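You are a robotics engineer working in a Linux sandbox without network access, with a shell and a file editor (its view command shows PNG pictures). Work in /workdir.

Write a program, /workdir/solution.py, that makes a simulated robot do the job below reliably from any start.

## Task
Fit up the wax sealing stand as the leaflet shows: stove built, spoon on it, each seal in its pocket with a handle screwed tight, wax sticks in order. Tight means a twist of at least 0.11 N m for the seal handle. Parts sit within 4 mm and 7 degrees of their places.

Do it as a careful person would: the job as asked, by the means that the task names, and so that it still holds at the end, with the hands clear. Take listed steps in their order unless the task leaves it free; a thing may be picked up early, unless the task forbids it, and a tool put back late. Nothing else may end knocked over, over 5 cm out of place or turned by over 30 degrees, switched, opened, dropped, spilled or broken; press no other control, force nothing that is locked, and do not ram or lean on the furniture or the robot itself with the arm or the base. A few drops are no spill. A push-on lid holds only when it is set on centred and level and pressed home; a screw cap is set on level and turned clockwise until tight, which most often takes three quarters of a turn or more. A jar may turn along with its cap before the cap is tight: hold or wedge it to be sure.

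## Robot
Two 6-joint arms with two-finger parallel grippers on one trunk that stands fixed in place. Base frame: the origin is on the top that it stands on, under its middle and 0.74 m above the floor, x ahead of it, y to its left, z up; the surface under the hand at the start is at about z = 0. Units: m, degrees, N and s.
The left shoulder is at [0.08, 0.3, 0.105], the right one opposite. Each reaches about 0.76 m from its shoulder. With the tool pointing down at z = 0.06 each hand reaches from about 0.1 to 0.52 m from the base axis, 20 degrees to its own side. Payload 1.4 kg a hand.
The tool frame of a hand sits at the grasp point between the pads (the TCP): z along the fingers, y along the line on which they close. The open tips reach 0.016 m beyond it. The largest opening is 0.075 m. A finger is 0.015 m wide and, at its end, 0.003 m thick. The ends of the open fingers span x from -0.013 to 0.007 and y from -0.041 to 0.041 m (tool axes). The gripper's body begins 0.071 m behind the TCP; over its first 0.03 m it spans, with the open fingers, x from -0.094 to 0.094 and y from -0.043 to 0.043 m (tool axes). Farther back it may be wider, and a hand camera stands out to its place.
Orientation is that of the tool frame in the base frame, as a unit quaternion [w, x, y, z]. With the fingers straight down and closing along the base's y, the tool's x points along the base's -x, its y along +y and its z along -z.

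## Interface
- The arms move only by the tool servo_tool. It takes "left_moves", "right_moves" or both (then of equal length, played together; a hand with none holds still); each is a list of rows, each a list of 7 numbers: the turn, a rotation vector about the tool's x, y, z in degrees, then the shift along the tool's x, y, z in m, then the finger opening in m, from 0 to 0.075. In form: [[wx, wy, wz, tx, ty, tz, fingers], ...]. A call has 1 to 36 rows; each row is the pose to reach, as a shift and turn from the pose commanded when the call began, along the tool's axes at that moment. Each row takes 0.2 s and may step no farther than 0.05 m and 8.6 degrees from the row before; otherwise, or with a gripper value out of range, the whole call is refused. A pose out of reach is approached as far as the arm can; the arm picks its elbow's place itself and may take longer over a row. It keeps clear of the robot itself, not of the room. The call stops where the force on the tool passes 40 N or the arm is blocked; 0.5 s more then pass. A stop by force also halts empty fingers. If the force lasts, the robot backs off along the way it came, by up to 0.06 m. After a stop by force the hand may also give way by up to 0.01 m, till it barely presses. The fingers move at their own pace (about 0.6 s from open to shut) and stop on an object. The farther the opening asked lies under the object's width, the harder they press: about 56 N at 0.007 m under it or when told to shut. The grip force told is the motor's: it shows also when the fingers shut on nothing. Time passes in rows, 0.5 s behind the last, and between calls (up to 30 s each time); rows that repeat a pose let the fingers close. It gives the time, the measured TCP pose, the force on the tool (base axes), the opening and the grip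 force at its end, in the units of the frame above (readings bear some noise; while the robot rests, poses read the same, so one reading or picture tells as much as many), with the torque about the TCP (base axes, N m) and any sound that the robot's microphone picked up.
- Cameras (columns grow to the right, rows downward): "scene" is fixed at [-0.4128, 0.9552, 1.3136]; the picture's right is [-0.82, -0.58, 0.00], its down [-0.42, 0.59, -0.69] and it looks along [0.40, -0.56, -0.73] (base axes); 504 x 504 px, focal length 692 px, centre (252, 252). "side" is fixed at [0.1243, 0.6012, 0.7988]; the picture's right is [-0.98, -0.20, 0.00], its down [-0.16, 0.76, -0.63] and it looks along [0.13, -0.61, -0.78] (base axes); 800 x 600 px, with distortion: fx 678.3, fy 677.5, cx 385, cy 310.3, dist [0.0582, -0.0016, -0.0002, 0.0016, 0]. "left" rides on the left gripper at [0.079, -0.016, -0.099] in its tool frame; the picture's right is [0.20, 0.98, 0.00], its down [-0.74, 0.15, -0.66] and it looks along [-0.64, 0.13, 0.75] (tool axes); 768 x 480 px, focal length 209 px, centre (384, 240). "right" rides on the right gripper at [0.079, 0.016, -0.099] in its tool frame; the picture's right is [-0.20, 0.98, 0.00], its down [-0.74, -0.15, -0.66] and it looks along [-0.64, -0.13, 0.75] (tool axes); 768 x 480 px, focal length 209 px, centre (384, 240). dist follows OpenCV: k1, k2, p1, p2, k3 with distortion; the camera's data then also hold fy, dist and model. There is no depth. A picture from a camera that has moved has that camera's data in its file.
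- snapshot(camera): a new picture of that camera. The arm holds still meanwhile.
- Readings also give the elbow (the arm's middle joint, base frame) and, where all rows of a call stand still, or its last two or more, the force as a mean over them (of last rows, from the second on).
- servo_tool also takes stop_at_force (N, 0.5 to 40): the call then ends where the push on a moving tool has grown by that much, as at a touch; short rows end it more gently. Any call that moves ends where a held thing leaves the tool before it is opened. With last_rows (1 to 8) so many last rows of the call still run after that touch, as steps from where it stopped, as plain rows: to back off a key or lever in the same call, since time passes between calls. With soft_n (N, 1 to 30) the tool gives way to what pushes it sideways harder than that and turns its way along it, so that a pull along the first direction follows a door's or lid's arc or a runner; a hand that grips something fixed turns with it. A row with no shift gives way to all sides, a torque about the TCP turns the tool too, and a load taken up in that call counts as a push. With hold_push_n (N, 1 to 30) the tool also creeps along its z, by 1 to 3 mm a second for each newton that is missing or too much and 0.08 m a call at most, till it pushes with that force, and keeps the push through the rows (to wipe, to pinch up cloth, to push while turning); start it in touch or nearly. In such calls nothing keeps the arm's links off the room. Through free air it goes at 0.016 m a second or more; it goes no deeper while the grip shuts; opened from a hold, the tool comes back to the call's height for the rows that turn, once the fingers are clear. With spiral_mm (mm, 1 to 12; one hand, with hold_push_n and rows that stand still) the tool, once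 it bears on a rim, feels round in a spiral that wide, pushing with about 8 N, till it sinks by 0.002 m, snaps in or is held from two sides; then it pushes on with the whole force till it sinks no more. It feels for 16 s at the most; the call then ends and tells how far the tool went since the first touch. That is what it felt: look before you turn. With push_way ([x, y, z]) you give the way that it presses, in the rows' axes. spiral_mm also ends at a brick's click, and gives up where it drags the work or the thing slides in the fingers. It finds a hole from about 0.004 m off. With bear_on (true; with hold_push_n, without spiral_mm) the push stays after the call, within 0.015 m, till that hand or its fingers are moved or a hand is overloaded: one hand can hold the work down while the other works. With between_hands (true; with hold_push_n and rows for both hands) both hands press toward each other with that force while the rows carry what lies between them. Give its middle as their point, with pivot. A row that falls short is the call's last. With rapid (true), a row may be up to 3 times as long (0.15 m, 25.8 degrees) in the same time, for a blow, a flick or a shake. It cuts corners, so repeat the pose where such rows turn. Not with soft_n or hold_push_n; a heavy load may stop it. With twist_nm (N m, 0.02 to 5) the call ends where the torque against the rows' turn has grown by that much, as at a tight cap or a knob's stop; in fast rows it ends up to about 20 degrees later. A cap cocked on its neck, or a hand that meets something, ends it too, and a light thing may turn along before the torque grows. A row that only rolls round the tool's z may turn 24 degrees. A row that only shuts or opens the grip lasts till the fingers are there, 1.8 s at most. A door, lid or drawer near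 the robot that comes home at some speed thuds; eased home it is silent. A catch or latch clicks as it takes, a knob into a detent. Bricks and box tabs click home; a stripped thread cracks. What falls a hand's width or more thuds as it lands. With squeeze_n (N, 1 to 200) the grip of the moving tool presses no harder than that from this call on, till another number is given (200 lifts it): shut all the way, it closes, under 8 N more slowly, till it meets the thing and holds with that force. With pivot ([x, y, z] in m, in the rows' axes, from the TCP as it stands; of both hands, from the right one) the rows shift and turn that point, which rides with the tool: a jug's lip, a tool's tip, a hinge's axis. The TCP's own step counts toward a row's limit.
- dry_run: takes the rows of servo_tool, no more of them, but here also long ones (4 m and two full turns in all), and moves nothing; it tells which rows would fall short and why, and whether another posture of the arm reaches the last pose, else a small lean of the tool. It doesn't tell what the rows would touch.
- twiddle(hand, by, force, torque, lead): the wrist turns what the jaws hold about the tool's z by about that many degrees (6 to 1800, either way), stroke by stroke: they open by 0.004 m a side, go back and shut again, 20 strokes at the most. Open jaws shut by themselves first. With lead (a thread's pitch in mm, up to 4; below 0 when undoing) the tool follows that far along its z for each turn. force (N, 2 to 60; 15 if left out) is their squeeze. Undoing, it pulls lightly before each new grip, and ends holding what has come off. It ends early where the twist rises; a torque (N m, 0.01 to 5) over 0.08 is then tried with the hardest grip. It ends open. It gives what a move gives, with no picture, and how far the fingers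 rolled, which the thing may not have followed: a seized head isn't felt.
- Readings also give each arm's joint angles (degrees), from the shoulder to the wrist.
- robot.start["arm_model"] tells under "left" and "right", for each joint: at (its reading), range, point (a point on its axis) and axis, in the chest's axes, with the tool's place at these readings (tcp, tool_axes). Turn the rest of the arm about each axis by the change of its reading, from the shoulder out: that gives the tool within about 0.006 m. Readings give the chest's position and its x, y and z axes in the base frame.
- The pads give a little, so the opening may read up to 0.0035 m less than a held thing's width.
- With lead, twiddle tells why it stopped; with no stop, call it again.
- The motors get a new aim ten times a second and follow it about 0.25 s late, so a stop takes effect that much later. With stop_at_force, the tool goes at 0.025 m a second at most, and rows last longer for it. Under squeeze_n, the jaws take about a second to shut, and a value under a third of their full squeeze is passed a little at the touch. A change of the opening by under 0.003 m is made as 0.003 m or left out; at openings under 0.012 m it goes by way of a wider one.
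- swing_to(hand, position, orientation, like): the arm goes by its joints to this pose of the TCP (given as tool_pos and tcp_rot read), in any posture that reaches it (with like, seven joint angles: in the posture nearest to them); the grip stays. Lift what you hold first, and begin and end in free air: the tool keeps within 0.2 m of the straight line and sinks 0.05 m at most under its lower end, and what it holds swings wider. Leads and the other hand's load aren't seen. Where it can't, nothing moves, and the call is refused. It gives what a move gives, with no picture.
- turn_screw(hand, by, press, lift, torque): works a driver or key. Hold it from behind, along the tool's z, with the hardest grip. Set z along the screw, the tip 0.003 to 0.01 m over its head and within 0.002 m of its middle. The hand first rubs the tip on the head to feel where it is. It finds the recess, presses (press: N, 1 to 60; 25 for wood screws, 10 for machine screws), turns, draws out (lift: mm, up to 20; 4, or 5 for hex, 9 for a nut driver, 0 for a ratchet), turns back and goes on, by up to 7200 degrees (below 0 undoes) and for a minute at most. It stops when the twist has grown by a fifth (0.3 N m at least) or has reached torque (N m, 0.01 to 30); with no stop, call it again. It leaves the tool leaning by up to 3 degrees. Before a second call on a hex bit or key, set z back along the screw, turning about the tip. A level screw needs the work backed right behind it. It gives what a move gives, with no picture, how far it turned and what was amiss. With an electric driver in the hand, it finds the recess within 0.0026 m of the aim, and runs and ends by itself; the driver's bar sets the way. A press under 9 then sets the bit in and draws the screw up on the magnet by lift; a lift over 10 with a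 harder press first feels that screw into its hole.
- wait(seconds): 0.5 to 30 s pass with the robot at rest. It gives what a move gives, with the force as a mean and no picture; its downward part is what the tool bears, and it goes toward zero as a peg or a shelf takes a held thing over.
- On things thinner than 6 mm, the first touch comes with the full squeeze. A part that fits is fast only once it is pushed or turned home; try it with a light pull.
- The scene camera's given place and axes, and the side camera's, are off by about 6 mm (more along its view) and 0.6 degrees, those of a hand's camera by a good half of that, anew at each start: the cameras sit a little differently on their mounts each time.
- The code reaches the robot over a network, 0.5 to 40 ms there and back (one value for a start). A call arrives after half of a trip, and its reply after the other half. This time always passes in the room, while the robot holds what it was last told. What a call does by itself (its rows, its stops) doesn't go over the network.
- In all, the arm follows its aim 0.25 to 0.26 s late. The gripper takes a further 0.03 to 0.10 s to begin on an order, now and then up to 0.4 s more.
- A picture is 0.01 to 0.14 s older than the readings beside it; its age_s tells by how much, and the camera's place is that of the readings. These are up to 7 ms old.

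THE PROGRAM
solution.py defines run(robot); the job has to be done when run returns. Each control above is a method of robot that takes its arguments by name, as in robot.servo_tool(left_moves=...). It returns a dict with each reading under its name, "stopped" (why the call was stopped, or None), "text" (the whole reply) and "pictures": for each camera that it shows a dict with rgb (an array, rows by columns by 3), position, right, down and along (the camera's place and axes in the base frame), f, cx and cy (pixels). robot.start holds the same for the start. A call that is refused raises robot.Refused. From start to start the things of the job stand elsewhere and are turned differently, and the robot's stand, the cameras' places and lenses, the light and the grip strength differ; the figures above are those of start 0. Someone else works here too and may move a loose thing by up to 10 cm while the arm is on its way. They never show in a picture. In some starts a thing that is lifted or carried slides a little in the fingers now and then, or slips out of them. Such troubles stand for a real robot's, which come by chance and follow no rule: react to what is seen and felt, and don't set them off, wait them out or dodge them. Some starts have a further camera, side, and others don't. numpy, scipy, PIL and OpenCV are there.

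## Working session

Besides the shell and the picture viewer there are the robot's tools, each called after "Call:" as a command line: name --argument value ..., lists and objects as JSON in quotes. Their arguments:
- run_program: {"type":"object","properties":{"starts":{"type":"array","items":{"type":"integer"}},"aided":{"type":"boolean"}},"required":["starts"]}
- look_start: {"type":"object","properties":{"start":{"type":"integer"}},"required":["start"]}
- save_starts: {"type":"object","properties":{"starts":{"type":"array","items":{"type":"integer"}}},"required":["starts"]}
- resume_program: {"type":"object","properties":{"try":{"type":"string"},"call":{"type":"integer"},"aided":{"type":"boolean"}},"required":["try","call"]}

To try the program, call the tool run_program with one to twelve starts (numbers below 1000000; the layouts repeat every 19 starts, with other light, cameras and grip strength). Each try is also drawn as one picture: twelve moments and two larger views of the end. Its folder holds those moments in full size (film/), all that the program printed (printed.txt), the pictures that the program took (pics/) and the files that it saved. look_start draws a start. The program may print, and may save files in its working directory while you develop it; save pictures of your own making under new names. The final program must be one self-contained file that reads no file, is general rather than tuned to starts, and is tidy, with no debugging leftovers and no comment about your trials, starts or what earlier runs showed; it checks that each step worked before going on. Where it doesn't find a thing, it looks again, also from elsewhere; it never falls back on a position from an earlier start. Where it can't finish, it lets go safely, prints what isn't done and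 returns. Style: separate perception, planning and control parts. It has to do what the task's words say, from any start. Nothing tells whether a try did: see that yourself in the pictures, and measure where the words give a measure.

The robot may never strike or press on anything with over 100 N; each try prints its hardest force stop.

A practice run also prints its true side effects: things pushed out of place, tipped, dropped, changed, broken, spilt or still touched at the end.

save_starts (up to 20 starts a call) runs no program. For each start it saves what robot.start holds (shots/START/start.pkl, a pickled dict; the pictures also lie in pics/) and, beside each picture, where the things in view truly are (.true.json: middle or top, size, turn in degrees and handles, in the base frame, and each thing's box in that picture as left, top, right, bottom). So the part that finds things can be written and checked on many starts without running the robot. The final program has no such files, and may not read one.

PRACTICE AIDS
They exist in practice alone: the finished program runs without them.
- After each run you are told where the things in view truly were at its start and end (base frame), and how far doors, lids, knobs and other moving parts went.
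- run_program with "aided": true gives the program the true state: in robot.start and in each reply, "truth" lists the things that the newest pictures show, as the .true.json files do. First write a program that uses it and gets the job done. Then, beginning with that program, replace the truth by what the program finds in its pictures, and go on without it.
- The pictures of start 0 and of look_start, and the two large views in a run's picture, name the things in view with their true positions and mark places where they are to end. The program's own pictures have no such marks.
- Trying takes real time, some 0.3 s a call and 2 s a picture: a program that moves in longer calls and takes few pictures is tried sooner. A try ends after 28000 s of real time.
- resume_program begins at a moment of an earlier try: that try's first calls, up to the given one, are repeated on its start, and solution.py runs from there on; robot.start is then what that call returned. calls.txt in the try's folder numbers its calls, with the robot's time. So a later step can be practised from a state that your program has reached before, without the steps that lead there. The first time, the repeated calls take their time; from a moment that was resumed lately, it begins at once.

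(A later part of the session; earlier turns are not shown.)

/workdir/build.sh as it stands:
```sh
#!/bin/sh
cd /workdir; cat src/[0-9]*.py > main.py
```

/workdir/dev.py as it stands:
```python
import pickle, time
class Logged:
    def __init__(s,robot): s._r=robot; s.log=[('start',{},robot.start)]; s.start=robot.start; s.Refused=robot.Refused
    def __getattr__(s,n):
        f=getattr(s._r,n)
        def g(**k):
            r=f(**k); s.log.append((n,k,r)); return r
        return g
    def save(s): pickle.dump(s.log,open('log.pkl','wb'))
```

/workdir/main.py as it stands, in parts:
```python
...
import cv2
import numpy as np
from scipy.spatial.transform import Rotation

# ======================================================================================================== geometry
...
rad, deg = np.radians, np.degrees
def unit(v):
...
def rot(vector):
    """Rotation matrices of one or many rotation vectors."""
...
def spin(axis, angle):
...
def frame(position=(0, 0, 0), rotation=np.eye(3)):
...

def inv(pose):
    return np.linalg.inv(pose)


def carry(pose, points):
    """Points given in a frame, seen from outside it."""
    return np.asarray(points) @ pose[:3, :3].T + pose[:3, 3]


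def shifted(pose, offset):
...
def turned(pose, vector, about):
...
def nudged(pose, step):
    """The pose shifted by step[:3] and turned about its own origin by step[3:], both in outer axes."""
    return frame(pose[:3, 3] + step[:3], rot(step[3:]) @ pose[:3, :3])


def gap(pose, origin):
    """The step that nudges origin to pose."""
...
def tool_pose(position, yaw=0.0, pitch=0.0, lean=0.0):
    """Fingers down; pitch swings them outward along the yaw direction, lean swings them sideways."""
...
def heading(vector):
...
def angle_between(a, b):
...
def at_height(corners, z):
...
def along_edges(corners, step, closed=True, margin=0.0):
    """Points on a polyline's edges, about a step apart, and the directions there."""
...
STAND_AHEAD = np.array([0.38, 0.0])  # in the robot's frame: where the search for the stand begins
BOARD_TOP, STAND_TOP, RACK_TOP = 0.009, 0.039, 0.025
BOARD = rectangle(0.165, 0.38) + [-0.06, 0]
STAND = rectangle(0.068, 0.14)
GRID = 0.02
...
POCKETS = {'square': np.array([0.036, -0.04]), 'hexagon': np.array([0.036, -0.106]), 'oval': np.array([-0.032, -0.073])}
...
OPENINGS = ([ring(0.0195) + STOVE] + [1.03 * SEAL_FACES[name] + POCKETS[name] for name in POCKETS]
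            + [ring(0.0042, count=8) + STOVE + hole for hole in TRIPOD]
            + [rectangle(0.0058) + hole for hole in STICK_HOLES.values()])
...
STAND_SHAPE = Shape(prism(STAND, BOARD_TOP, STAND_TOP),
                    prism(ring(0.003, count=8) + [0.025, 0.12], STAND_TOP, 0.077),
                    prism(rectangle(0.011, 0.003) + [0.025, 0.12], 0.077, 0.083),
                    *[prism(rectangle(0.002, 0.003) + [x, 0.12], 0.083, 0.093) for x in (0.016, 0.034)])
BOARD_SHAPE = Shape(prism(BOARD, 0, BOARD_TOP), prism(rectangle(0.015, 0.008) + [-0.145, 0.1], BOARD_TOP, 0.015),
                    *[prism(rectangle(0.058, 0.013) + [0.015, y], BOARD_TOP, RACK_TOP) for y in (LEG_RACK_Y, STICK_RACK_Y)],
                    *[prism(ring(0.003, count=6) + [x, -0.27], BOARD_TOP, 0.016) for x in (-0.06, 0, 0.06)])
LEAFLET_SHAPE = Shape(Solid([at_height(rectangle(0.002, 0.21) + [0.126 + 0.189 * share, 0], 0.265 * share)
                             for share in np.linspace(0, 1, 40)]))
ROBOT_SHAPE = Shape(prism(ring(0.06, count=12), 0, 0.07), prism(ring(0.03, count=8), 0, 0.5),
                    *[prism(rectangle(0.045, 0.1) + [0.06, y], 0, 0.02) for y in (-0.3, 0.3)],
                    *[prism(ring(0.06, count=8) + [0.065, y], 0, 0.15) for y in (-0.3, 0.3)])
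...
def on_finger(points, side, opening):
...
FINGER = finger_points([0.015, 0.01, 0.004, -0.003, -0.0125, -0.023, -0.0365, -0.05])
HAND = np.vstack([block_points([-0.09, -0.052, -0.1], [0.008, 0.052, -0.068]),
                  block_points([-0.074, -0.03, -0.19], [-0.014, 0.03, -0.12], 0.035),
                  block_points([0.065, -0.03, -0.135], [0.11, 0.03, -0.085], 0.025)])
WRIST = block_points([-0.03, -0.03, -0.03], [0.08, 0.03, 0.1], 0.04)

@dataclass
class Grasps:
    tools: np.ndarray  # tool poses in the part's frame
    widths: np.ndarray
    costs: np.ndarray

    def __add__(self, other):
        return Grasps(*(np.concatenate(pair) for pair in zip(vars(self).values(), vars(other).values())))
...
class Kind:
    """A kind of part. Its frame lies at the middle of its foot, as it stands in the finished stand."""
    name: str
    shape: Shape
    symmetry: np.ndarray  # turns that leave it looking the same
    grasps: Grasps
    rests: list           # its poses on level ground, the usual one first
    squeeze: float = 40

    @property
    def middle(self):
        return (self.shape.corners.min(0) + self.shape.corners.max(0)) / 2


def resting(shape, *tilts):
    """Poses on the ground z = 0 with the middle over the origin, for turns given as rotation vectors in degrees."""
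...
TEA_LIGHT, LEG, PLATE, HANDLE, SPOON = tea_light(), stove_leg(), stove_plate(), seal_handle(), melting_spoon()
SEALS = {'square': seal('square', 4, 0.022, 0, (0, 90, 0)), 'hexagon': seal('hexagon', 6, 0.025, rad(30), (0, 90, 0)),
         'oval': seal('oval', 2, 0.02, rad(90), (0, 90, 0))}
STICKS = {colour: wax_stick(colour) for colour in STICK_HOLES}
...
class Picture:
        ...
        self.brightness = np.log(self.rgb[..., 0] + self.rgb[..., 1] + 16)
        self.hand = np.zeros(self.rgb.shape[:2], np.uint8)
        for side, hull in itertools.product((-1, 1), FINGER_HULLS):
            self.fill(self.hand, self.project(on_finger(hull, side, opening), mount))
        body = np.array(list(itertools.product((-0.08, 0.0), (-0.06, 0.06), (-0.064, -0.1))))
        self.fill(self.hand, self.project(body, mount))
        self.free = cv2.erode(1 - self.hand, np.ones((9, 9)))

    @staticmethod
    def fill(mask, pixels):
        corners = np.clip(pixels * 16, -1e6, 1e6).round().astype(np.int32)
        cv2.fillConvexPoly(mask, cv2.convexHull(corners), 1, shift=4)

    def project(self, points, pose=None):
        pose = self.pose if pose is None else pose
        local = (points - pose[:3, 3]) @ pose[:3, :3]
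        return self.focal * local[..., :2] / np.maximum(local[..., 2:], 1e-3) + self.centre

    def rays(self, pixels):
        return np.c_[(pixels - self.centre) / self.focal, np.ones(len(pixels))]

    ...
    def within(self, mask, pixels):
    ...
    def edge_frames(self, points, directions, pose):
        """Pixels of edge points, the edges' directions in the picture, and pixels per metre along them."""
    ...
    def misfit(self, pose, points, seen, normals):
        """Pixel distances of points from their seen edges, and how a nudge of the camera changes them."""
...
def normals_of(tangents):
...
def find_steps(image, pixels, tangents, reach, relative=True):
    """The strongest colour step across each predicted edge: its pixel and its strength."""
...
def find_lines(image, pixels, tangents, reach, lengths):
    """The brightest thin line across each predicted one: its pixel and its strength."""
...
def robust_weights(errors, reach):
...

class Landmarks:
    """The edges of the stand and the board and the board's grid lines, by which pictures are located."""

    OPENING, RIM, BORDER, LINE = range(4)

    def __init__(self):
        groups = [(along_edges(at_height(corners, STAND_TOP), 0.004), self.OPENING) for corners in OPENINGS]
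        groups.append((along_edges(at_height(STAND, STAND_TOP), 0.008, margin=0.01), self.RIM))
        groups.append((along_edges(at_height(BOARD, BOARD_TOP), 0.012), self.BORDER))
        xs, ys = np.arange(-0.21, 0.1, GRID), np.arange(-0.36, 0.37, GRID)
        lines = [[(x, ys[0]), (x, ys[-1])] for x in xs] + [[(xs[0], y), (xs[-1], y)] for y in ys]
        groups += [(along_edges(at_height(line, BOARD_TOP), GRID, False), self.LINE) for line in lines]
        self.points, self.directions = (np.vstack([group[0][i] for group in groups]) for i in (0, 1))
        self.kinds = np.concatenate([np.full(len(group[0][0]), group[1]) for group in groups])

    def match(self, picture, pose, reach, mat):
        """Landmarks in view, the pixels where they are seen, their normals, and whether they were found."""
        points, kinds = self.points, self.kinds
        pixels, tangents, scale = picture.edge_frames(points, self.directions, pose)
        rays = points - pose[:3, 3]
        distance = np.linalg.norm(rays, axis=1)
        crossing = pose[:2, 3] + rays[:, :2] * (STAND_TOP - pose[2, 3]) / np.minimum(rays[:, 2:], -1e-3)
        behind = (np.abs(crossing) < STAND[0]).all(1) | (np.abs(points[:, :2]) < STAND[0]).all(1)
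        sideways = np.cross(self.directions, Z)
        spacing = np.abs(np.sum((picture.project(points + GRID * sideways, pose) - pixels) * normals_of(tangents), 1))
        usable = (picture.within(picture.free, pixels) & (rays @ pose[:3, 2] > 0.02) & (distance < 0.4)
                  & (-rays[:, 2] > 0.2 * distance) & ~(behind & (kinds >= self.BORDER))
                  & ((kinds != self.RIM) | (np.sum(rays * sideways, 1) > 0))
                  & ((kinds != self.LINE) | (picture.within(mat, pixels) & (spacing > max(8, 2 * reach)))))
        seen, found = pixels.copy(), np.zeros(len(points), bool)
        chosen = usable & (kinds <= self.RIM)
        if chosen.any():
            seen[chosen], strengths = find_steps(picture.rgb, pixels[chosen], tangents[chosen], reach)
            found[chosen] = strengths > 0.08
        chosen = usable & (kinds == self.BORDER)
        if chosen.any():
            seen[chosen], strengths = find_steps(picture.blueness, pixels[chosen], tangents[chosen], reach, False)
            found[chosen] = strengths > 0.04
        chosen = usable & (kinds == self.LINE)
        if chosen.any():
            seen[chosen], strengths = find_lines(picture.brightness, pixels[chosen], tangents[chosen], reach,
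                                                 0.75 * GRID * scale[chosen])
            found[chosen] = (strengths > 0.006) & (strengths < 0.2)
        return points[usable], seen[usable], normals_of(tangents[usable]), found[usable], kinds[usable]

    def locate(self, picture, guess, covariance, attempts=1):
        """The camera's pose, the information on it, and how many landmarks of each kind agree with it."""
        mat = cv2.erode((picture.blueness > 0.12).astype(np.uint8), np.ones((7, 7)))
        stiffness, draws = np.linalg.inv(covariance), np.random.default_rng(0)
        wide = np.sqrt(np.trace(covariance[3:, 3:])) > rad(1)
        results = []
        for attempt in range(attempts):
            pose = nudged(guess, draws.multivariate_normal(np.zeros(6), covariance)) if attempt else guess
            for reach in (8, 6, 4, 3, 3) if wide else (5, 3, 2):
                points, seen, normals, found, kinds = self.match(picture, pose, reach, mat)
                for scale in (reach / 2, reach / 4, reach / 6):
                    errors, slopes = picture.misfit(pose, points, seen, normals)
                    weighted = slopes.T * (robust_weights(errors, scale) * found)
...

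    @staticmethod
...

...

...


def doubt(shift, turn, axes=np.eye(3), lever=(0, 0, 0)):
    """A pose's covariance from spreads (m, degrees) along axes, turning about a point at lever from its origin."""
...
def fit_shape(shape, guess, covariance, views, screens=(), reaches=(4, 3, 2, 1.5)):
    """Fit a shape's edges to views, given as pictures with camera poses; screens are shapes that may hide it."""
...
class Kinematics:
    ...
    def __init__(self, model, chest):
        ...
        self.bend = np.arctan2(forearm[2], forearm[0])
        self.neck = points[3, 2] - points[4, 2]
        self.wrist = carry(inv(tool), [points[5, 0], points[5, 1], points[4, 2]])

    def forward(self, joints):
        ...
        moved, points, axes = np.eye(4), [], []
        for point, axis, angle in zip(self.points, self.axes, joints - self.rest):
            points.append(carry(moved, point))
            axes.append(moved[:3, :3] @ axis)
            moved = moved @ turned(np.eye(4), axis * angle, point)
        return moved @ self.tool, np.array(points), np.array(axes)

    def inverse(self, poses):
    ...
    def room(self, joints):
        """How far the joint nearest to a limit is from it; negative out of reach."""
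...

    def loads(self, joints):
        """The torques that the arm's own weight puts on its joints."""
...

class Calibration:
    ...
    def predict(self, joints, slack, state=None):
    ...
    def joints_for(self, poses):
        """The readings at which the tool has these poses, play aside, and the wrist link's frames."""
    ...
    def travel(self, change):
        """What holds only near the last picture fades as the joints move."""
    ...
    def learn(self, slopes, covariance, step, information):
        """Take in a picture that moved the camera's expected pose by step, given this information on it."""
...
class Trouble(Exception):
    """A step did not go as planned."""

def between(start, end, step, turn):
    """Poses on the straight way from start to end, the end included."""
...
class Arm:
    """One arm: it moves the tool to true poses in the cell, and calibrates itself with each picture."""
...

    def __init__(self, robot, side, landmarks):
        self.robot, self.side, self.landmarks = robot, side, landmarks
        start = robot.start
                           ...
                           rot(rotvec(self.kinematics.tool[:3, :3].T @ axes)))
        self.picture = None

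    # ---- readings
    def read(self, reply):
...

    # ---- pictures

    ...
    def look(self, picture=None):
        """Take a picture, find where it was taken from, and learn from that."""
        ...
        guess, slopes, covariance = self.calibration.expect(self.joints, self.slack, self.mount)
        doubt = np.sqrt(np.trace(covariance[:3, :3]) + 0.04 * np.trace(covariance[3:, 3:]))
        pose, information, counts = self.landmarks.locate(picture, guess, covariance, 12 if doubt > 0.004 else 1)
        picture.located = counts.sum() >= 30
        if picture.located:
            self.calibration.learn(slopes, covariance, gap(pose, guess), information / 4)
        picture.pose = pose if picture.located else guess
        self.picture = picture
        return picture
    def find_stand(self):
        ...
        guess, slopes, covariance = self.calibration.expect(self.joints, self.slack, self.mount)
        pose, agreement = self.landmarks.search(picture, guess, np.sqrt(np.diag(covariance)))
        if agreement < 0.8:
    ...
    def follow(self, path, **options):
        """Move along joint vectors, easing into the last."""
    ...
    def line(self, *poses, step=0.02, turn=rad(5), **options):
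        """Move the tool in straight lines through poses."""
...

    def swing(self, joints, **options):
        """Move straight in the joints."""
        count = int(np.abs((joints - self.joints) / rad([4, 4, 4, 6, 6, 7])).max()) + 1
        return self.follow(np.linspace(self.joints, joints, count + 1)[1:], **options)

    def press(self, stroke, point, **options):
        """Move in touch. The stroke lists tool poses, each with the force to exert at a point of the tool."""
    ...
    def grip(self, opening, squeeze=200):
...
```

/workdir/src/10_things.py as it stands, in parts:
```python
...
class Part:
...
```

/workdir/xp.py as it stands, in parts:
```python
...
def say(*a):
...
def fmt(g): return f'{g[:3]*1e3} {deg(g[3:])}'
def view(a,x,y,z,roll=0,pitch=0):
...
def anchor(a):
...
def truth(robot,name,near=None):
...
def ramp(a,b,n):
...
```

```bash
cd /workdir; python - <<'E'
import re
def sub(f,a,b,n=1):
    s=open(f).read(); assert a in s,(f,a); open(f,'w').write(s.replace(a,b,n))
sub('src/00_head.py','''    return np.asarray(points) @ pose[:3, :3].T + pose[:3, 3]
''','''    origin = pose[..., None, :3, 3] if np.ndim(points) > 1 else pose[..., :3, 3]
    return np.asarray(points) @ np.swapaxes(pose[..., :3, :3], -1, -2) + origin
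''')
sub('src/00_head.py','''    return frame(pose[:3, 3] + step[:3], rot(step[3:]) @ pose[:3, :3])
''','''    return frame(pose[..., :3, 3] + step[:3], rot(step[3:]) @ pose[..., :3, :3])
''')
sub('src/00_head.py','''def inv(pose):''','''def level_frame(x, y, yaw):
    return frame((x, y, 0), spin(Z, yaw))


def inv(pose):''')
sub('src/00_head.py','''import numpy as np
''','''import numpy as np
from scipy.linalg import block_diag
''')
sub('src/40_kin.py','''        for point, axis, angle in zip(self.points, self.axes, joints - self.rest):
            points.append(carry(moved, point))
            axes.append(moved[:3, :3] @ axis)
            moved = moved @ turned(np.eye(4), axis * angle, point)
        return moved @ self.tool, np.array(points), np.array(axes)
''','''        for point, axis, angle in zip(self.points, self.axes, (joints - self.rest).T):
            moved = moved @ frame(point, spin(axis, angle)) @ frame(-point)
            points.append(carry(moved, point))
            axes.append(moved[..., :3, :3] @ axis)
        return moved @ self.tool, np.array(points), np.array(axes)
''')
sub('src/40_kin.py','''        self.neck = points''','''        self.limits[0, 2] = max(self.limits[0, 2], self.bend + rad(10))
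        self.neck = points''')
s=open('src/20_picture.py').read()
a=s.index('class Landmarks:');b=s.index('    @staticmethod\n    def search')
s=s[:a]+'''class Landmarks:
    """The edges of the stand and the board and the board's grid lines, by which pictures are located.
    The stand is loose on the board, so its x, y and turn are estimated along with each picture."""

    OPENING, RIM, BORDER, LINE = range(4)

    def __init__(self):
        groups = [(along_edges(at_height(corners, STAND_TOP), 0.004), self.OPENING) for corners in OPENINGS]
        groups.append((along_edges(at_height(STAND, STAND_TOP), 0.008, margin=0.01), self.RIM))
        groups.append((along_edges(at_height(BOARD, BOARD_TOP), 0.012), self.BORDER))
        xs, ys = np.arange(-0.21, 0.1, GRID), np.arange(-0.36, 0.37, GRID)
        lines = [[(x, ys[0]), (x, ys[-1])] for x in xs] + [[(xs[0], y), (xs[-1], y)] for y in ys]
        groups += [(along_edges(at_height(line, BOARD_TOP), GRID, False), self.LINE) for line in lines]
        self.points, self.directions = (np.vstack([group[0][i] for group in groups]) for i in (0, 1))
        self.kinds = np.concatenate([np.full(len(group[0][0]), group[1]) for group in groups])
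        self.stand, self.stand_doubt = np.zeros(3), np.zeros((3, 3))

    def doubt_stand(self, shift):
        self.stand_doubt = self.stand_doubt + np.diag([shift, shift, shift / 0.1]) ** 2

    def placed(self, stand):
        return np.where(self.kinds[:, None] <= self.RIM, carry(level_frame(*stand), self.points), self.points)

    def match(self, picture, pose, stand, reach, bare, mat):
        """Which landmarks are in view, the pixels where they are seen, their normals, and whether they were found."""
        points, kinds = self.placed(stand), self.kinds
        pixels, tangents, scale = picture.edge_frames(points, self.directions, pose)
        rays = points - pose[:3, 3]
        distance = np.linalg.norm(rays, axis=1)
        crossing = pose[:3, 3] + rays * (STAND_TOP - pose[2, 3]) / np.minimum(rays[:, 2:], -1e-3)
        behind = (np.abs(carry(inv(level_frame(*stand)), [crossing, points])[..., :2]) < STAND[0]).all(2).any(0)
        across = np.cross(self.directions, Z)
        spacing = np.abs(np.sum((picture.project(points + GRID * across, pose) - pixels) * normals_of(tangents), 1))
        usable = (picture.within(bare, pixels) & (rays @ pose[:3, 2] > 0.02) & (distance < 0.4)
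                  & (-rays[:, 2] > 0.2 * distance) & ~(behind & (kinds >= self.BORDER))
                  & ((kinds != self.RIM) | (np.sum(rays * across, 1) > 0))
                  & ((kinds != self.LINE) | (picture.within(mat, pixels) & (spacing > max(8, 2 * reach)))))
        seen, found = pixels.copy(), np.zeros(len(points), bool)
        chosen = usable & (kinds <= self.RIM)
        if chosen.any():
            seen[chosen], strengths = find_steps(picture.rgb, pixels[chosen], tangents[chosen], reach)
            found[chosen] = strengths > 0.08
        chosen = usable & (kinds == self.BORDER)
        if chosen.any():
            seen[chosen], strengths = find_steps(picture.blueness, pixels[chosen], tangents[chosen], reach, False)
            found[chosen] = strengths > 0.04
        chosen = usable & (kinds == self.LINE)
        if chosen.any():
            seen[chosen], strengths = find_lines(picture.brightness, pixels[chosen], tangents[chosen], reach,
                                                 0.75 * GRID * scale[chosen])
            found[chosen] = (strengths > 0.006) & (strengths < 0.2)
        return usable, seen[usable], normals_of(tangents[usable]), found[usable]

    def locate(self, picture, guess, covariance, bodies):
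        """The step from the guess to the camera's pose and the information on it; None if too few landmarks agree."""
        bare = picture.free & cv2.erode(1 - picture.silhouette(bodies, guess), np.ones((7, 7)))
        mat = cv2.erode((picture.blueness > 0.12).astype(np.uint8), np.ones((7, 7)))
        self.doubt_stand(0.0001)
        covariance = block_diag(covariance, self.stand_doubt)
        stiffness, draws = np.linalg.inv(covariance), np.random.default_rng(0)
        vague = np.diag(covariance) @ np.repeat([1, 0.04, 0.5, 0], [3, 3, 2, 1]) > 0.004 ** 2
        results = []
        for attempt in range(12 if vague else 1):
            step = draws.multivariate_normal(np.zeros(9), covariance) * (attempt > 0)
            for reach in (8, 6, 4, 3, 3) if vague else (5, 3, 2):
                usable, seen, normals, found = self.match(picture, nudged(guess, step[:6]), self.stand + step[6:],
                                                          reach, bare, mat)
                for scale in (reach / 2, reach / 4, reach / 6):
                    points, kinds = self.placed(self.stand + step[6:])[usable], self.kinds[usable]
                    errors, slopes = picture.misfit(nudged(guess, step[:6]), points, seen, normals)
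                    by_stand = -np.c_[slopes[:, :2], np.cross(points, slopes[:, :3])[:, 2]]
                    slopes = np.c_[slopes, by_stand * (kinds[:, None] <= self.RIM)]
                    weighted = slopes.T * (robust_weights(errors, scale) * found / 4)
                    information = weighted @ slopes
                    step = step - np.linalg.solve(information + stiffness, weighted @ errors + stiffness @ step)
            counts = np.bincount(kinds[found & (np.abs(errors) < 0.7)], minlength=4)
            results.append((counts @ [2, 2, 2, 1] - 2 * step @ stiffness @ step, step, information + stiffness, counts))
        _, step, information, picture.counts = max(results, key=lambda result: result[0])
        if picture.counts.sum() < 30:
            return None
        left = np.linalg.inv(information)
        self.stand, self.stand_doubt = self.stand + step[6:], left[6:, 6:]
        return step[:6], np.linalg.inv(left[:6, :6]) - stiffness[:6, :6]

'''+s[b:]
s=s.replace('''    def rays(self, pixels):''','''    def silhouette(self, bodies, pose=None):
        """The mask of the pixels that shapes at poses cover."""
        pose = self.pose if pose is None else pose
        mask = np.zeros_like(self.hand)
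        for shape, place in bodies:
            for solid in shape.solids:
                corners = carry(place, solid.rings.reshape(-1, 3))
                if ((corners - pose[:3, 3]) @ pose[:3, 2]).max() > 0.01:
                    self.fill(mask, self.project(corners, pose))
        return mask

    def rays(self, pixels):''')
open('src/20_picture.py','w').write(s)
E
cat > src/35_scene.py <<'E'
class Scene:
    """Where everything is believed to be."""

    def __init__(self):
        self.landmarks = Landmarks()
        self.leaflet, self.robot = np.eye(4), frame(np.r_[-STAND_AHEAD, 0])
        self.parts = []

    @property
    def stand(self):
        return level_frame(*self.landmarks.stand)

    def pose(self, part):
        return self.stand @ part.pose if part.seated else part.pose

    def loose(self, without=()):
        """The shapes and poses of the parts that lie or sit somewhere."""
        return [(part.kind.shape, self.pose(part)) for part in self.parts if part.pose is not None and part not in without]

    def bodies(self, without=()):
        return [(BOARD_SHAPE, np.eye(4)), (STAND_SHAPE, self.stand), (LEAFLET_SHAPE, self.leaflet),
                (ROBOT_SHAPE, self.robot)] + self.loose(without)

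    def screens(self, part):
        """What may hide a part from the camera."""
        place = self.pose(part)[:3, 3]
        near = [body for body in self.loose([part]) if np.linalg.norm(body[1][:3, 3] - place) < 0.13]
        return [(BOARD_SHAPE, np.eye(4)), (STAND_SHAPE, self.stand)] + near

    def track(self, part, pictures):
        """Refine a loose part's pose from pictures; whether they show it there."""
        lever = part.pose[:3, :3] @ part.kind.middle
        axes = spin(Z, heading(part.pose[:3, 2] + 0.1 * part.pose[:3, 0]))
        covariance = doubt([0.003, 0.003, 0.0005], [0.3, 1, 4], axes, lever)
        fit = fit_shape(part.kind.shape, part.pose, covariance, [(p, p.pose) for p in pictures], self.screens(part))
        part.pose = fit.pose
        return fit


E
cat > src/45_plan.py <<'E'
class Relief:
    """The height of everything over the table, widened by a series of margins."""

    CORNER, SIZE = np.array([-0.6, -0.7]), np.array([1000, 1400])  # a pixel is a millimetre
    MARGINS = np.array([0, 1, 2, 3, 4, 6, 9, 13, 20])

    def __init__(self, bodies):
        pieces = [carry(pose, solid.rings[k:k + 2].reshape(-1, 3)) for shape, pose in bodies
                  for solid in shape.solids for k in range(len(solid.rings) - 1)]
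        heights = np.zeros(self.SIZE, np.float32)
        for piece in sorted(pieces, key=lambda piece: piece[:, 2].max()):
            hull = cv2.convexHull((16000 * (piece[:, :2] - self.CORNER)[:, ::-1]).astype(np.int32))
            cv2.fillConvexPoly(heights, hull, float(piece[:, 2].max()), shift=4)
        layers = []
        for margin in range(self.MARGINS[-1] + 1):
            if margin in self.MARGINS:
                layers.append(heights)
            heights = cv2.dilate(heights, cv2.getStructuringElement((cv2.MORPH_CROSS, cv2.MORPH_RECT)[margin % 2], (3, 3)))
        self.layers = np.stack(layers, -1)

    def clearance(self, points, drop=0.0):
        """How far each set of points, lowered by drop, is sideways from whatever is higher; negative inside things."""
        index = np.clip((1000 * (points[..., :2] - self.CORNER)).round().astype(int), 0, self.SIZE - 1)
        free = self.layers[index[..., 0], index[..., 1]] <= points[..., 2:] - drop
        return 1e-3 * np.r_[-1, self.MARGINS][free.all(-2).sum(-1)]

    def tightness(self, tools, links, openings, drop=0.0, wanted=0.0):
        """How hemmed in the hand is: 0 with room to spare, 1 in touch."""
        fingers = np.concatenate([on_finger(FINGER, side, 0) + side * np.multiply.outer(openings, Y / 2)[..., None, :]
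                                  for side in (-1, 1)], -2)
        fingers = carry(tools, fingers)
        tips = np.tile(FINGER[:, 2] > -0.005, 2)
        groups = [(fingers[:, tips], -0.003, 0.006), (fingers[:, ~tips], -0.001, 0.009),
                  (carry(tools, HAND), 0.006, 0.02), (carry(links, WRIST), 0.01, 0.02)]
        return np.max([1 - self.clearance(points, low + drop) / max(room, wanted) for points, low, room in groups], 0).clip(0)


def backed(tools, distance):
    """Tool poses drawn back upward, in the plane of the pads."""
    closing = tools[..., :3, 1]
    return shifted(tools, distance * unit(Z - closing * closing[..., 2:]))


def rate(arm, tools, openings, relief):
    """The cost of each tool pose for an arm; infinite where it is out of reach or too tight."""
    shape, tools = tools.shape[:-2], tools.reshape(-1, 4, 4)
    openings = np.broadcast_to(openings, shape).ravel()
    joints, links = arm.calibration.joints_for(tools)
    costs = np.full(len(tools), np.inf)
    for chunk in np.array_split(np.flatnonzero(arm.kinematics.room(joints) > rad(3)), len(tools) // 500 + 1):
        tightness = relief.tightness(tools[chunk], links[chunk], openings[chunk])
        costs[chunk] = np.where(tightness < 0.7, 4 * tightness ** 2 + arm.kinematics.strain(joints[chunk]), np.inf)
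    return costs.reshape(shape)


def joint_steps(start, end):
    count = int(np.abs((end - start) / rad([4, 4, 4, 6, 6, 7])).max()) + 1
    return np.linspace(start, end, count + 1)[1:]


def plan_route(arm, goal, opening, relief):
    """A path of joint vectors to a goal that rises from the shoulder as far as needed to pass over everything."""
    back, routes = -np.eye(6)[1], []
    for up, down in itertools.product(rad([0, 5, 10, 16, 24, 34]), repeat=2):
        legs = [joint_steps(*ends) for ends in zip([arm.joints, arm.joints + up * back, goal + down * back],
                                                   [arm.joints + up * back, goal + down * back, goal])]
        path = np.vstack(legs)
        fine = np.vstack([path, (path[1:] + path[:-1]) / 2])
        crossing = np.vstack([legs[1], (legs[1] + np.vstack([legs[0][-1:], legs[1][:-1]])) / 2])
        cost = 0.03 * len(path) + 100 * (arm.kinematics.room(path).min() < 0)
        for joints, drop, wanted, weight in (fine, 0.0, 0.006, 20), (crossing, 0.02, 0.02, 2):
            tools = arm.calibration.predict(joints, 0)
            tightness = relief.tightness(tools, arm.calibration.joints_for(tools)[1], opening, drop, wanted)
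            if arm.load:
                corners = carry(tools @ arm.load.pose, arm.load.part.kind.shape.corners)
                tightness = np.maximum(tightness, 1 - relief.clearance(corners, drop) / wanted)
            cost += weight * np.sum(tightness ** 4)
        routes.append((cost, path))
    return min(routes, key=lambda route: route[0])[1]


E
python - <<'E'
def sub(f,a,b,n=1):
    s=open(f).read(); assert a in s,(f,a); open(f,'w').write(s.replace(a,b,n))
sub('/workdir/src/40_kin.py','''    def loads(self''','''    def strain(self, joints):
        """How awkward a posture is: near its limits, stretched out, or with the wrist bent."""
        near = np.clip(1 - np.minimum(joints - self.limits[0], self.limits[1] - joints) / rad(20), 0, 1)
        pitch = np.pi - joints[..., 1:4].sum(-1)
        return (np.sum(near ** 2, -1) + 0.5 * np.cos(joints[..., 2] / 2) ** 2 + 0.5 * (pitch - rad(15)) ** 2
                + 0.5 * (joints[..., 4] - np.pi / 2) ** 2 + 0.05 * joints[..., 5] ** 2)

    def loads(self''')
f='/workdir/src/60_arm.py'
sub(f,'''robot, side, landmarks):
        self.robot, self.side, self.landmarks = robot, side, landmarks''','''robot, side, scene):
        self.robot, self.side, self.scene = robot, side, scene''')
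sub(f,'''        self.picture = None
''','''        self.picture, self.load = None, None
''')
sub(f,'''        doubt = np.sqrt(np.trace(covariance[:3, :3]) + 0.04 * np.trace(covariance[3:, 3:]))
        pose, information, counts = self.landmarks.locate(picture, guess, covariance, 12 if doubt > 0.004 else 1)
        picture.located = counts.sum() >= 30
        if picture.located:
            self.calibration.learn(slopes, covariance, gap(pose, guess), information / 4)
        picture.pose = pose if picture.located else guess
''','''        bodies = self.scene.loose() + ([(self.load.part.kind.shape, self.held)] if self.load else [])
        found = self.scene.landmarks.locate(picture, guess, covariance, bodies)
        if found:
            self.calibration.learn(slopes, covariance, *found)
        picture.located, picture.pose = bool(found), nudged(guess, found[0]) if found else guess
''')
sub(f,'self.landmarks.search','Landmarks.search')
sub(f,'''    # ---- pictures''','''    @property
    def held(self):
        """The pose of the part in the hand."""
        return self.tool @ self.load.pose

    # ---- pictures''')
sub(f,'''    def swing(self, joints, **options):
        """Move straight in the joints."""
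        count = int(np.abs((joints - self.joints) / rad([4, 4, 4, 6, 6, 7])).max()) + 1
        return self.follow(np.linspace(self.joints, joints, count + 1)[1:], **options)
''','''    def travel(self, tool):
        """Move to a tool pose over whatever stands in the way."""
        goal = self.calibration.joints_for(tool)[0]
        if self.kinematics.room(goal) < 0:
            raise Trouble('a pose is out of reach')
        return self.follow(plan_route(self, goal, self.fingers, Relief(self.scene.bodies())))
''')
sub(f,'''def between(start''','''@dataclass
class Load:
    part: Part
    pose: np.ndarray  # in the tool


def between(start''')
E
./build.sh; python -c "
import main,pickle,time
from main import *
st=pickle.load(open('shots/0/start.pkl','rb'))
class R: start=st
sc=Scene();a=Arm(R,'right',sc)
t=time.time();r=Relief(sc.bodies());print(time.time()-t)
print(deg(a.kinematics.limits))
for k in [TEA_LIGHT,LEG,PLATE,HANDLE,SPOON,*SEALS.values(),STICKS['red']]:
    P=frame([-.1,-.25,.009])@k.rests[0]
    t=time.time();c=rate(a,P@k.grasps.tools,k.grasps.widths+.014,r);print(k.name,len(c),np.isfinite(c).sum(),c.min(),time.time()-t)
t=time.time();p=plan_route(a,a.calibration.joints_for(tool_pose([0,0.05,.1],rad(40),rad(20)))[0],.075,r);print(time.time()-t,deg(p).round())
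"
```

```text
0.10136222839355469
[[-148.          -88.           23.77006892  -88.            2.
  -118.        ]
 [ 173.          118.          175.           88.          178.
   118.        ]]
tea light 168 102 0.08888524649819506 0.006224155426025391
stove leg 360 12 0.1586565184673769 0.0027053356170654297
stove plate 30 18 0.08936607688742305 0.0014846324920654297
seal handle 552 22 0.08363088928519063 0.004827022552490234
melting spoon 252 65 0.07908445578393183 0.005608797073364258
square seal 148 91 0.09416839850089113 0.0044367313385009766
hexagon seal 162 98 0.09625288314294324 0.004255771636962891
oval seal 134 86 0.09625288314294324 0.0035483837127685547
red wax stick 60 4 0.16844885558632522 0.0007622241973876953
0.1408839225769043 [[ 0. 25. 74. 82. 89.  1.]
 [ 4. 26. 72. 80. 90.  1.]
 [ 8. 28. 71. 78. 90.  2.]
 [12. 29. 70. 77. 90.  2.]
 [16. 30. 69. 75. 91.  3.]
 [20. 31. 67. 74. 91.  4.]
 [24. 32. 66. 72. 91.  4.]
 [28. 33. 65. 71. 91.  5.]
 [32. 34. 64. 69. 92.  5.]
 [36. 35. 63. 67. 92.  6.]
 [40. 36. 61. 66. 92.  6.]
 [44. 37. 60. 64. 92.  7.]
 [48. 38. 59. 63. 93.  7.]
 [48. 38. 59. 63. 93.  7.]]
```

```bash
cd /workdir; cat >> src/45_plan.py <<'E'
HOVER, FINGER_ROOM = 0.03, 0.006


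@dataclass
class Plan:
    cost: float
    arm: 'Arm'
    grasp: np.ndarray   # the tool's pose in the part
    width: float
    target: np.ndarray  # the part's pose at the end


def rate_grasps(arm, tools, widths, relief):
    """The cost of gripping or letting go at tool poses, with the way in from above."""
    above = arm.calibration.joints_for(backed(tools, HOVER))[0]
    costs = np.where(arm.kinematics.room(above) > rad(2), arm.kinematics.strain(above), np.inf)
    costs += np.where(np.abs(tools[..., 2, 1]) < 0.7, 3 * tools[..., 2, 1] ** 2, np.inf)
    usable = np.isfinite(costs)
    costs[usable] += rate(arm, tools[usable], np.broadcast_to(widths, usable.shape)[usable] + 2 * FINGER_ROOM, relief)
    return costs


def plan_move(arms, kind, pose, targets, relief):
    """The best arm, grasp and target to take a part from its pose to one of the targets; None if there is none."""
    plans = []
    for arm in arms:
        taking = rate_grasps(arm, pose @ kind.grasps.tools, kind.grasps.widths, relief) + kind.grasps.costs
        grasps, taking = kind.grasps[np.isfinite(taking)], taking[np.isfinite(taking)]
        costs = taking + rate_grasps(arm, targets[:, None] @ grasps.tools, grasps.widths, relief)
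        if np.isfinite(costs).any():
            target, k = np.unravel_index(costs.argmin(), costs.shape)
            plans.append(Plan(costs.min(), arm, grasps.tools[k], grasps.widths[k], targets[target]))
    return min(plans, key=lambda plan: plan.cost, default=None)


E
cat >> xp.py <<'E'

def true_parts(robot,scene):
    """seed the scene from the truth"""
    T={}
    for n,k,r in robot.log:
        for t in r.get('truth',[]): T[(t['name'],)+tuple(np.round(np.array(t['centre'][:2])/.01))]=t
    S=np.array([t['centre'] for t in T.values() if t['name']=='sealing stand'][0])*[1,1,0]
    scene.robot=frame(-S)
    K={'tea light':TEA_LIGHT,'stove plate':PLATE,'seal handle':HANDLE,'melting spoon':SPOON,'stove leg':LEG,'sealing wax stick':STICKS['red'],**{k.name:k for k in SEALS.values()}}
    for t in T.values():
        if t['name'] not in K: continue
        k=K[t['name']];c=np.array(t['centre'])-S;R=spin(Z,rad(t['yaw']+{'hexagon seal':30,'oval seal':90}.get(t['name'],0)))@spin(Y,rad(t['tilt']))
        if any(p.kind is k and np.linalg.norm(carry(p.pose,k.middle)-c)<.01 for p in scene.parts): continue
        scene.parts.append(Part(k,frame(c-R@k.middle,R)))
def reyaw(scene,part,pics):
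    k=part.kind;c=carry(part.pose,k.middle);best=None
    for a in rad(np.arange(0,360,10)):
        P=turned(part.pose,Z*a,c)
        f=fit_shape(k.shape,P,doubt([.002]*3,[3,3,6],lever=P[:3,:3]@k.middle),[(p,p.pose) for p in pics],reaches=(4,2))
        if best is None or f.support>best.support: best=f
    part.pose=best.pose;say('reyaw',best.support,best.count)
def in_hand(a):
    p=a.look();k=a.load.part.kind
    f=fit_shape(k.shape,a.load.pose,doubt([.0007,.0003,.0007],[.5,1.5,.5],lever=-a.load.pose[:3,3]),[(p,p.mount)])
    say('   in hand',fmt(gap(f.pose,a.load.pose)),f.count,'%.2f'%f.support);a.load.pose=f.pose
def pick(scene,part,plan):
    a=plan.arm;a.fingers=min(plan.width+2*FINGER_ROOM,.075)
    a.travel(backed(part.pose@plan.grasp,HOVER));pics=[]
    for h in (None,.012,0,0):
        if h is not None: a.line(backed(part.pose@plan.grasp,h))
        pics.append(a.look());f=scene.track(part,pics);e=gap(a.tool,backed(part.pose@plan.grasp,HOVER if h is None else h))
        say('  pick',h,fmt(e),f.count,'%.2f'%f.support,pics[-1].counts)
        if h==0 and np.linalg.norm(e[:3])<.0015: break
    r=a.grip(0,part.kind.squeeze);a.load=Load(part,inv(a.tool)@part.pose);a.load.pose[1,3]-=carry(a.load.pose,plan.grasp[:3,3])[1];part.pose=None
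    say('  gripped',a.opening,r[a.side+'_gripper_force']);in_hand(a)
    a.line(backed(a.tool,HOVER));in_hand(a)
E
cat > solution.py <<'E'
import sys; sys.path.insert(0,'/workdir')
from xp import *
@wrapped
def run(robot):
    sc=Scene(); a=Arm(robot,'right',sc); anchor(a)
    a.line(view(a,-.08,-.25,.15,0,5),step=.03);a.look()
    true_parts(robot,sc)
    for name in ('square',):
        k=SEALS[name];part=[p for p in sc.parts if p.kind is k][0]
        plan=plan_move([a],k,part.pose,frame([*POCKETS[name],STAND_TOP-.006])@k.symmetry,Relief(sc.bodies([part])))
        say('plan',plan.cost,deg(a.calibration.joints_for(plan.target@plan.grasp)[0]))
        pick(sc,part,plan)
        home=plan.target.copy();home[2,3]=STAND_TOP
        a.travel(shifted(home,[0,0,.02])@inv(a.load.pose));in_hand(a)
        u=unit(np.r_[-1,-1,0]);v=np.cross(Z,u);th=rad(8);N=F=2.5;pt=a.load.pose[:3,3]
        def P(du,z,t): return sc.stand@frame(home[:3,3]+u*du+Z*z,rot(v*t)@home[:3,:3])@inv(a.load.pose)
        def rep(n):
            a.look();g=gap(a.held,sc.stand@home);say('   ',n,np.array([g[:3]@u,g[:3]@v,g[2]])*1e3,deg(np.array([g[3:]@v,g[3:]@u,g[5]])),a.force,sc.landmarks.stand*1e3)
        a.line(P(-.002,.008,th));a.look();a.line(P(-.002,.005,th));rep('hover')
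        s0=(a.tool,0*Z);s1=(P(-.002,0,th),0*Z);s2=(P(-.002,0,th),-N*Z);s3=(P(.001,-.001,th),-N*Z+F*u);s4=(P(.001,-.003,0),-N*Z+F*u*.5);s5=(P(0,-.01,0),-N*Z)
        a.press(ramp(s0,s1,2)+ramp(s1,s2,2)[1:],pt);rep('touch')
        a.press(ramp(s2,s3,6),pt);rep('slide')
        a.press(ramp(s3,s4,6),pt);rep('up   ')
        a.press(ramp(s4,s5,4),pt);rep('down ')
        T=a.tool;a.press(ramp((T,-N*Z),(T,0*Z),2),pt);part.pose=inv(sc.stand)@a.held;part.seated=True;a.load=None
        a.grip(plan.width+.012);a.line(backed(a.tool,HOVER));a.look();say('truth',truth(robot,k.name))
    seal=part
    hs=[p for p in sc.parts if p.kind is HANDLE];part=min(hs,key=lambda p:p.pose[0,3]);c=carry(part.pose,HANDLE.middle)
    pics=[]
    for d in (-.03,.02):
        a.travel(view(a,c[0]+d,c[1]+d,.09,0,10));pics.append(a.look())
    reyaw(sc,part,pics)
    top=frame([*POCKETS['square'],seal.pose[2,3]+.02])
    plan=plan_move([a],HANDLE,part.pose,top@HANDLE.symmetry,Relief(sc.bodies([part])))
    say('plan',plan.cost,deg(a.calibration.joints_for(plan.target@plan.grasp)[0]),deg(angle_between(plan.grasp[:3,2],-Z)))
    pick(sc,part,plan)
    home=shifted(plan.target,[0,0,.007])
    a.travel(shifted(home,[0,0,.015])@inv(a.load.pose));in_hand(a);pt=a.load.pose[:3,3]
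    def H(z,turn=0): return sc.stand@shifted(home@frame(rotation=spin(Z,-rad(turn))),Z*z)@inv(a.load.pose)
    def rep(n):
        in_hand(a);say('   ',n,fmt(gap(a.held,sc.stand@home)),a.force,np.round(a.moment*100),truth(robot,'seal handle',home[:3,3]),truth(robot,'square seal'))
    a.line(H(.008));rep('hover');a.line(H(.004));rep('hover');a.line(H(.003));rep('hover')
    s=[(a.tool,0*Z),(H(-.002),0*Z),(H(-.004),-2*Z)]
    a.press(ramp(s[0],s[1],3)+ramp(s[1],s[2],3)[1:],pt);rep('down')
    for t in (10,20,30,40):
        s.append((H(-.004,t),-2*Z))
        try: a.press(ramp(s[-2],s[-1],4),pt);rep(f'turn {t}')
        except Trouble: say('out of reach');break
    T=a.tool;a.press(ramp((T,-2*Z),(T,0*Z),2),pt);a.grip(.036);a.look();say(truth(robot,'seal handle',home[:3,3]))
E
./build.sh
```

```text
(no output)
```

Call:
run_program --starts '[0,9]' --aided true

```text
start 0: the program ran to its end; ended at 14 s after 10 calls; force stops 0; side effects: none; picture: runs/009_start0/film.png
truly, at the start (base frame, m): tea light middle [0.249, 0.32, 0.016], turned -78.0 degrees; stove leg middle [0.327, 0.19, 0.044], turned -90.0 degrees; stove leg middle [0.372, 0.19, 0.044], turned -90.0 degrees; stove leg middle [0.417, 0.19, 0.044], turned -90.0 degrees; stove plate middle [0.158, 0.071, 0.013], turned -123.0 degrees; melting spoon middle [0.125, -0.116, 0.011], turned -111.0 degrees; square seal middle [0.294, -0.182, 0.023], turned 8.0 degrees; hexagon seal middle [0.448, -0.206, 0.023], turned 130.0 degrees; oval seal middle [0.285, -0.228, 0.023], turned 86.0 degrees; sealing wax stick middle [0.372, 0.255, 0.054], turned -90.0 degrees; sealing wax stick middle [0.417, 0.255, 0.054], turned -90.0 degrees; sealing wax stick middle [0.327, 0.255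, 0.054], turned -90.0 degrees; seal handle middle [0.424, -0.344, 0.02], turned 30.0 degrees; seal handle middle [0.47, -0.294, 0.016], turned -48.0 degrees; seal handle middle [0.265, -0.371, 0.02], turned -54.0 degrees; sealing stand middle [0.357, -0.01, 0.051], turned -90.0 degrees
truly, at the end (base frame, m): tea light middle [0.249, 0.32, 0.016], turned -78.0 degrees; stove leg middle [0.327, 0.19, 0.044], turned -90.0 degrees; stove leg middle [0.372, 0.19, 0.044], turned -90.0 degrees; stove leg middle [0.417, 0.19, 0.044], turned -90.0 degrees; stove plate middle [0.158, 0.071, 0.013], turned -123.0 degrees; melting spoon middle [0.125, -0.116, 0.011], turned -111.0 degrees; square seal middle [0.294, -0.182, 0.023], turned 8.0 degrees; hexagon seal middle [0.448, -0.206, 0.023], turned 130.0 degrees; oval seal middle [0.285, -0.228, 0.023], turned 86.0 degrees; sealing wax stick middle [0.372, 0.255, 0.054], turned -90.0 degrees; sealing wax stick middle [0.417, 0.255, 0.054], turned -90.0 degrees; sealing wax stick middle [0.327, 0.255, 0.054], turned -90.0 degrees; seal handle middle [0.424, -0.344, 0.02], turned 30.0 degrees; seal handle middle [0.47, -0.294, 0.016], turned -48.0 degrees; seal handle middle [0.265, -0.371, 0.02], turned -54.0 degrees; sealing stand middle [0.357, -0.01, 0.051], turned -90.0 degrees

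start 9: the program ran to its end; ended at 14 s after 10 calls; force stops 0; side effects: none; picture: runs/009_start9/film.png
truly, at the start (base frame, m): tea light middle [0.147, 0.243, 0.016], turned -114.0 degrees; stove leg middle [0.327, 0.19, 0.044], turned -90.0 degrees; stove leg middle [0.372, 0.19, 0.044], turned -90.0 degrees; stove leg middle [0.417, 0.19, 0.044], turned -90.0 degrees; stove plate middle [0.118, 0.109, 0.009], turned -122.0 degrees; melting spoon middle [0.185, -0.062, 0.016], turned -2.0 degrees; square seal middle [0.378, -0.191, 0.023], turned -91.0 degrees; hexagon seal middle [0.441, -0.221, 0.023], turned 80.0 degrees; oval seal middle [0.275, -0.216, 0.023], turned 56.0 degrees; sealing wax stick middle [0.372, 0.255, 0.054], turned -90.0 degrees; sealing wax stick middle [0.417, 0.255, 0.054], turned -90.0 degrees; sealing wax stick middle [0.327, 0.255, 0.054], turned -90.0 degrees; seal handle middle [0.322, -0.247, 0.02], turned -82.0 degrees; seal handle middle [0.341, -0.328, 0.02], turned -29.0 degrees; seal handle middle [0.41, -0.317, 0.02], turned -55.0 degrees; sealing stand middle [0.357, -0.01, 0.051], turned -90.0 degrees
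truly, at the end (base frame, m): tea light middle [0.147, 0.243, 0.016], turned -114.0 degrees; stove leg middle [0.327, 0.19, 0.044], turned -90.0 degrees; stove leg middle [0.372, 0.19, 0.044], turned -90.0 degrees; stove leg middle [0.417, 0.19, 0.044], turned -90.0 degrees; stove plate middle [0.118, 0.109, 0.009], turned -122.0 degrees; melting spoon middle [0.185, -0.062, 0.016], turned -2.0 degrees; square seal middle [0.378, -0.191, 0.023], turned -91.0 degrees; hexagon seal middle [0.441, -0.221, 0.023], turned 80.0 degrees; oval seal middle [0.275, -0.216, 0.023], turned 56.0 degrees; sealing wax stick middle [0.372, 0.255, 0.054], turned -90.0 degrees; sealing wax stick middle [0.417, 0.255, 0.054], turned -90.0 degrees; sealing wax stick middle [0.327, 0.255, 0.054], turned -90.0 degrees; seal handle middle [0.322, -0.247, 0.02], turned -82.0 degrees; seal handle middle [0.341, -0.328, 0.02], turned -29.0 degrees; seal handle middle [0.41, -0.317, 0.02], turned -55.0 degrees; sealing stand middle [0.357, -0.01, 0.051], turned -90.0 degrees
```

```bash
cd /workdir; cat runs/009_start0/my.txt
```

```text
Traceback (most recent call last):
  File "/workdir/xp.py", line 33, in run
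    try: go(robot)
         ~~^^^^^^^
  File "solution.py", line 10, in run
    plan=plan_move([a],k,part.pose,frame([*POCKETS[name],STAND_TOP-.006])@k.symmetry,Relief(sc.bodies([part])))
  File "/workdir/main.py", line 969, in plan_move
    costs = taking + rate_grasps(arm, targets[:, None] @ grasps.tools, grasps.widths, relief)
                     ~~~~~~~~~~~^^^^^^^^^^^^^^^^^^^^^^^^^^^^^^^^^^^^^^^^^^^^^^^^^^^^^^^^^^^^^
  File "/workdir/main.py", line 955, in rate_grasps
    above = arm.calibration.joints_for(backed(tools, HOVER))[0]
            ~~~~~~~~~~~~~~~~~~~~~~~~~~^^^^^^^^^^^^^^^^^^^^^^
  File "/workdir/main.py", line 834, in joints_for
    joints, links = self.kinematics.inverse(inv(base) @ poses @ inv(tool))
                    ~~~~~~~~~~~~~~~~~~~~~~~^^^^^^^^^^^^^^^^^^^^^^^^^^^^^^^
  File "/workdir/main.py", line 770, in inverse
    local = spin(Z, -azimuth) @ poses[..., :3, :3]
            ~~~~^^^^^^^^^^^^^
  File "/workdir/main.py", line 38, in spin
    return rot(np.multiply.outer(angle, axis))
  File "/workdir/main.py", line 34, in rot
    return cv2.Rodrigues(vector)[0] if vector.ndim == 1 else Rotation.from_rotvec(vector).as_matrix()
                                                             ~~~~~~~~~~~~~~~~~~~~^^^^^^^^
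  File "scipy/spatial/transform/_rotation.pyx", line 1280, in scipy.spatial.transform._rotation.Rotation.from_rotvec
ValueError: Expected `rot_vec` to have shape (3,) or (N, 3), got (4, 95, 3)
```

```bash
cd /workdir; python - <<'E'
def sub(f,a,b,n=1):
    s=open(f).read(); assert a in s,(f,a); open(f,'w').write(s.replace(a,b,n))
sub('src/00_head.py','''    return cv2.Rodrigues(vector)[0] if vector.ndim == 1 else Rotation.from_rotvec(vector).as_matrix()
''','''    if vector.ndim == 1:
        return cv2.Rodrigues(vector)[0]
    angle, cross = np.linalg.norm(vector, axis=-1)[..., None, None], np.cross(np.eye(3), unit(vector)[..., None, :])
    return np.eye(3) + np.sin(angle) * cross + (1 - np.cos(angle)) * cross @ cross
''')
E
./build.sh; cat > replay.py <<'E'
"""replay a run's log through solution.py (replies in order, regardless of arguments); to catch python errors offline"""
import sys,pickle,os,importlib.util
sys.path.insert(0,'/workdir')
L=pickle.load(open(sys.argv[1]+'/log.pkl','rb'))
class R:
    start=L[0][2];i=0
    class Refused(Exception):pass
    def __getattr__(s,n):
        def f(**k):
            R.i+=1
            if R.i>=len(L): raise SystemExit('end of log')
            assert L[R.i][0]==n,(R.i,n,L[R.i][0]);return L[R.i][2]
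        return f
spec=importlib.util.spec_from_file_location('sol','/workdir/solution.py');m=importlib.util.module_from_spec(spec);spec.loader.exec_module(m)
os.makedirs('/workdir/tmp/rp',exist_ok=True);os.chdir('/workdir/tmp/rp');open('my.txt','w').close()
try: m.run(R())
finally: print(open('my.txt').read())
E
python -c "
from main import *
v=np.random.randn(5,3);print(np.abs(rot(v)-Rotation.from_rotvec(v).as_matrix()).max())"; python replay.py runs/009_start0
```

```text
1.4486190025309043e-12
plan 0.836189148810631 [ 40.7  19.5  98.1  39.3 108.4  35.5]
end of log
```

Call:
run_program --starts '[0]' --aided true

```text
start 0: the program ran to its end; ended at 88 s after 76 calls; force stops 0; side effects: none; picture: runs/010_start0/film.png
truly, at the start (base frame, m): tea light middle [0.249, 0.32, 0.016], turned -78.0 degrees; stove leg middle [0.327, 0.19, 0.044], turned -90.0 degrees; stove leg middle [0.372, 0.19, 0.044], turned -90.0 degrees; stove leg middle [0.417, 0.19, 0.044], turned -90.0 degrees; stove plate middle [0.158, 0.071, 0.013], turned -123.0 degrees; melting spoon middle [0.125, -0.116, 0.011], turned -111.0 degrees; square seal middle [0.294, -0.182, 0.023], turned 8.0 degrees; hexagon seal middle [0.448, -0.206, 0.023], turned 130.0 degrees; oval seal middle [0.285, -0.228, 0.023], turned 86.0 degrees; sealing wax stick middle [0.372, 0.255, 0.054], turned -90.0 degrees; sealing wax stick middle [0.417, 0.255, 0.054], turned -90.0 degrees; sealing wax stick middle [0.327, 0.255, 0.054], turned -90.0 degrees; seal handle middle [0.424, -0.344, 0.02], turned 30.0 degrees; seal handle middle [0.47, -0.294, 0.016], turned -48.0 degrees; seal handle middle [0.265, -0.371, 0.02], turned -54.0 degrees; sealing stand middle [0.357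, -0.01, 0.051], turned -90.0 degrees
truly, at the end (base frame, m): tea light middle [0.249, 0.32, 0.016], turned -78.0 degrees; stove leg middle [0.327, 0.19, 0.044], turned -90.0 degrees; stove leg middle [0.372, 0.19, 0.044], turned -90.0 degrees; stove leg middle [0.417, 0.19, 0.044], turned -90.0 degrees; stove plate middle [0.158, 0.071, 0.013], turned -123.0 degrees; melting spoon middle [0.125, -0.116, 0.011], turned -111.0 degrees; square seal middle [0.392, -0.05, 0.045], turned -2.0 degrees; hexagon seal middle [0.448, -0.206, 0.023], turned 130.0 degrees; oval seal middle [0.285, -0.228, 0.023], turned 86.0 degrees; sealing wax stick middle [0.372, 0.255, 0.054], turned -90.0 degrees; sealing wax stick middle [0.417, 0.255, 0.054], turned -90.0 degrees; sealing wax stick middle [0.327, 0.255, 0.054], turned -90.0 degrees; seal handle middle [0.424, -0.344, 0.02], turned 30.0 degrees; seal handle middle [0.47, -0.294, 0.016], turned -49.0 degrees; seal handle middle [0.392, -0.05, 0.089], turned 144.0 degrees; sealing stand middle [0.357, -0.01, 0.051], turned -90.0 degrees
```

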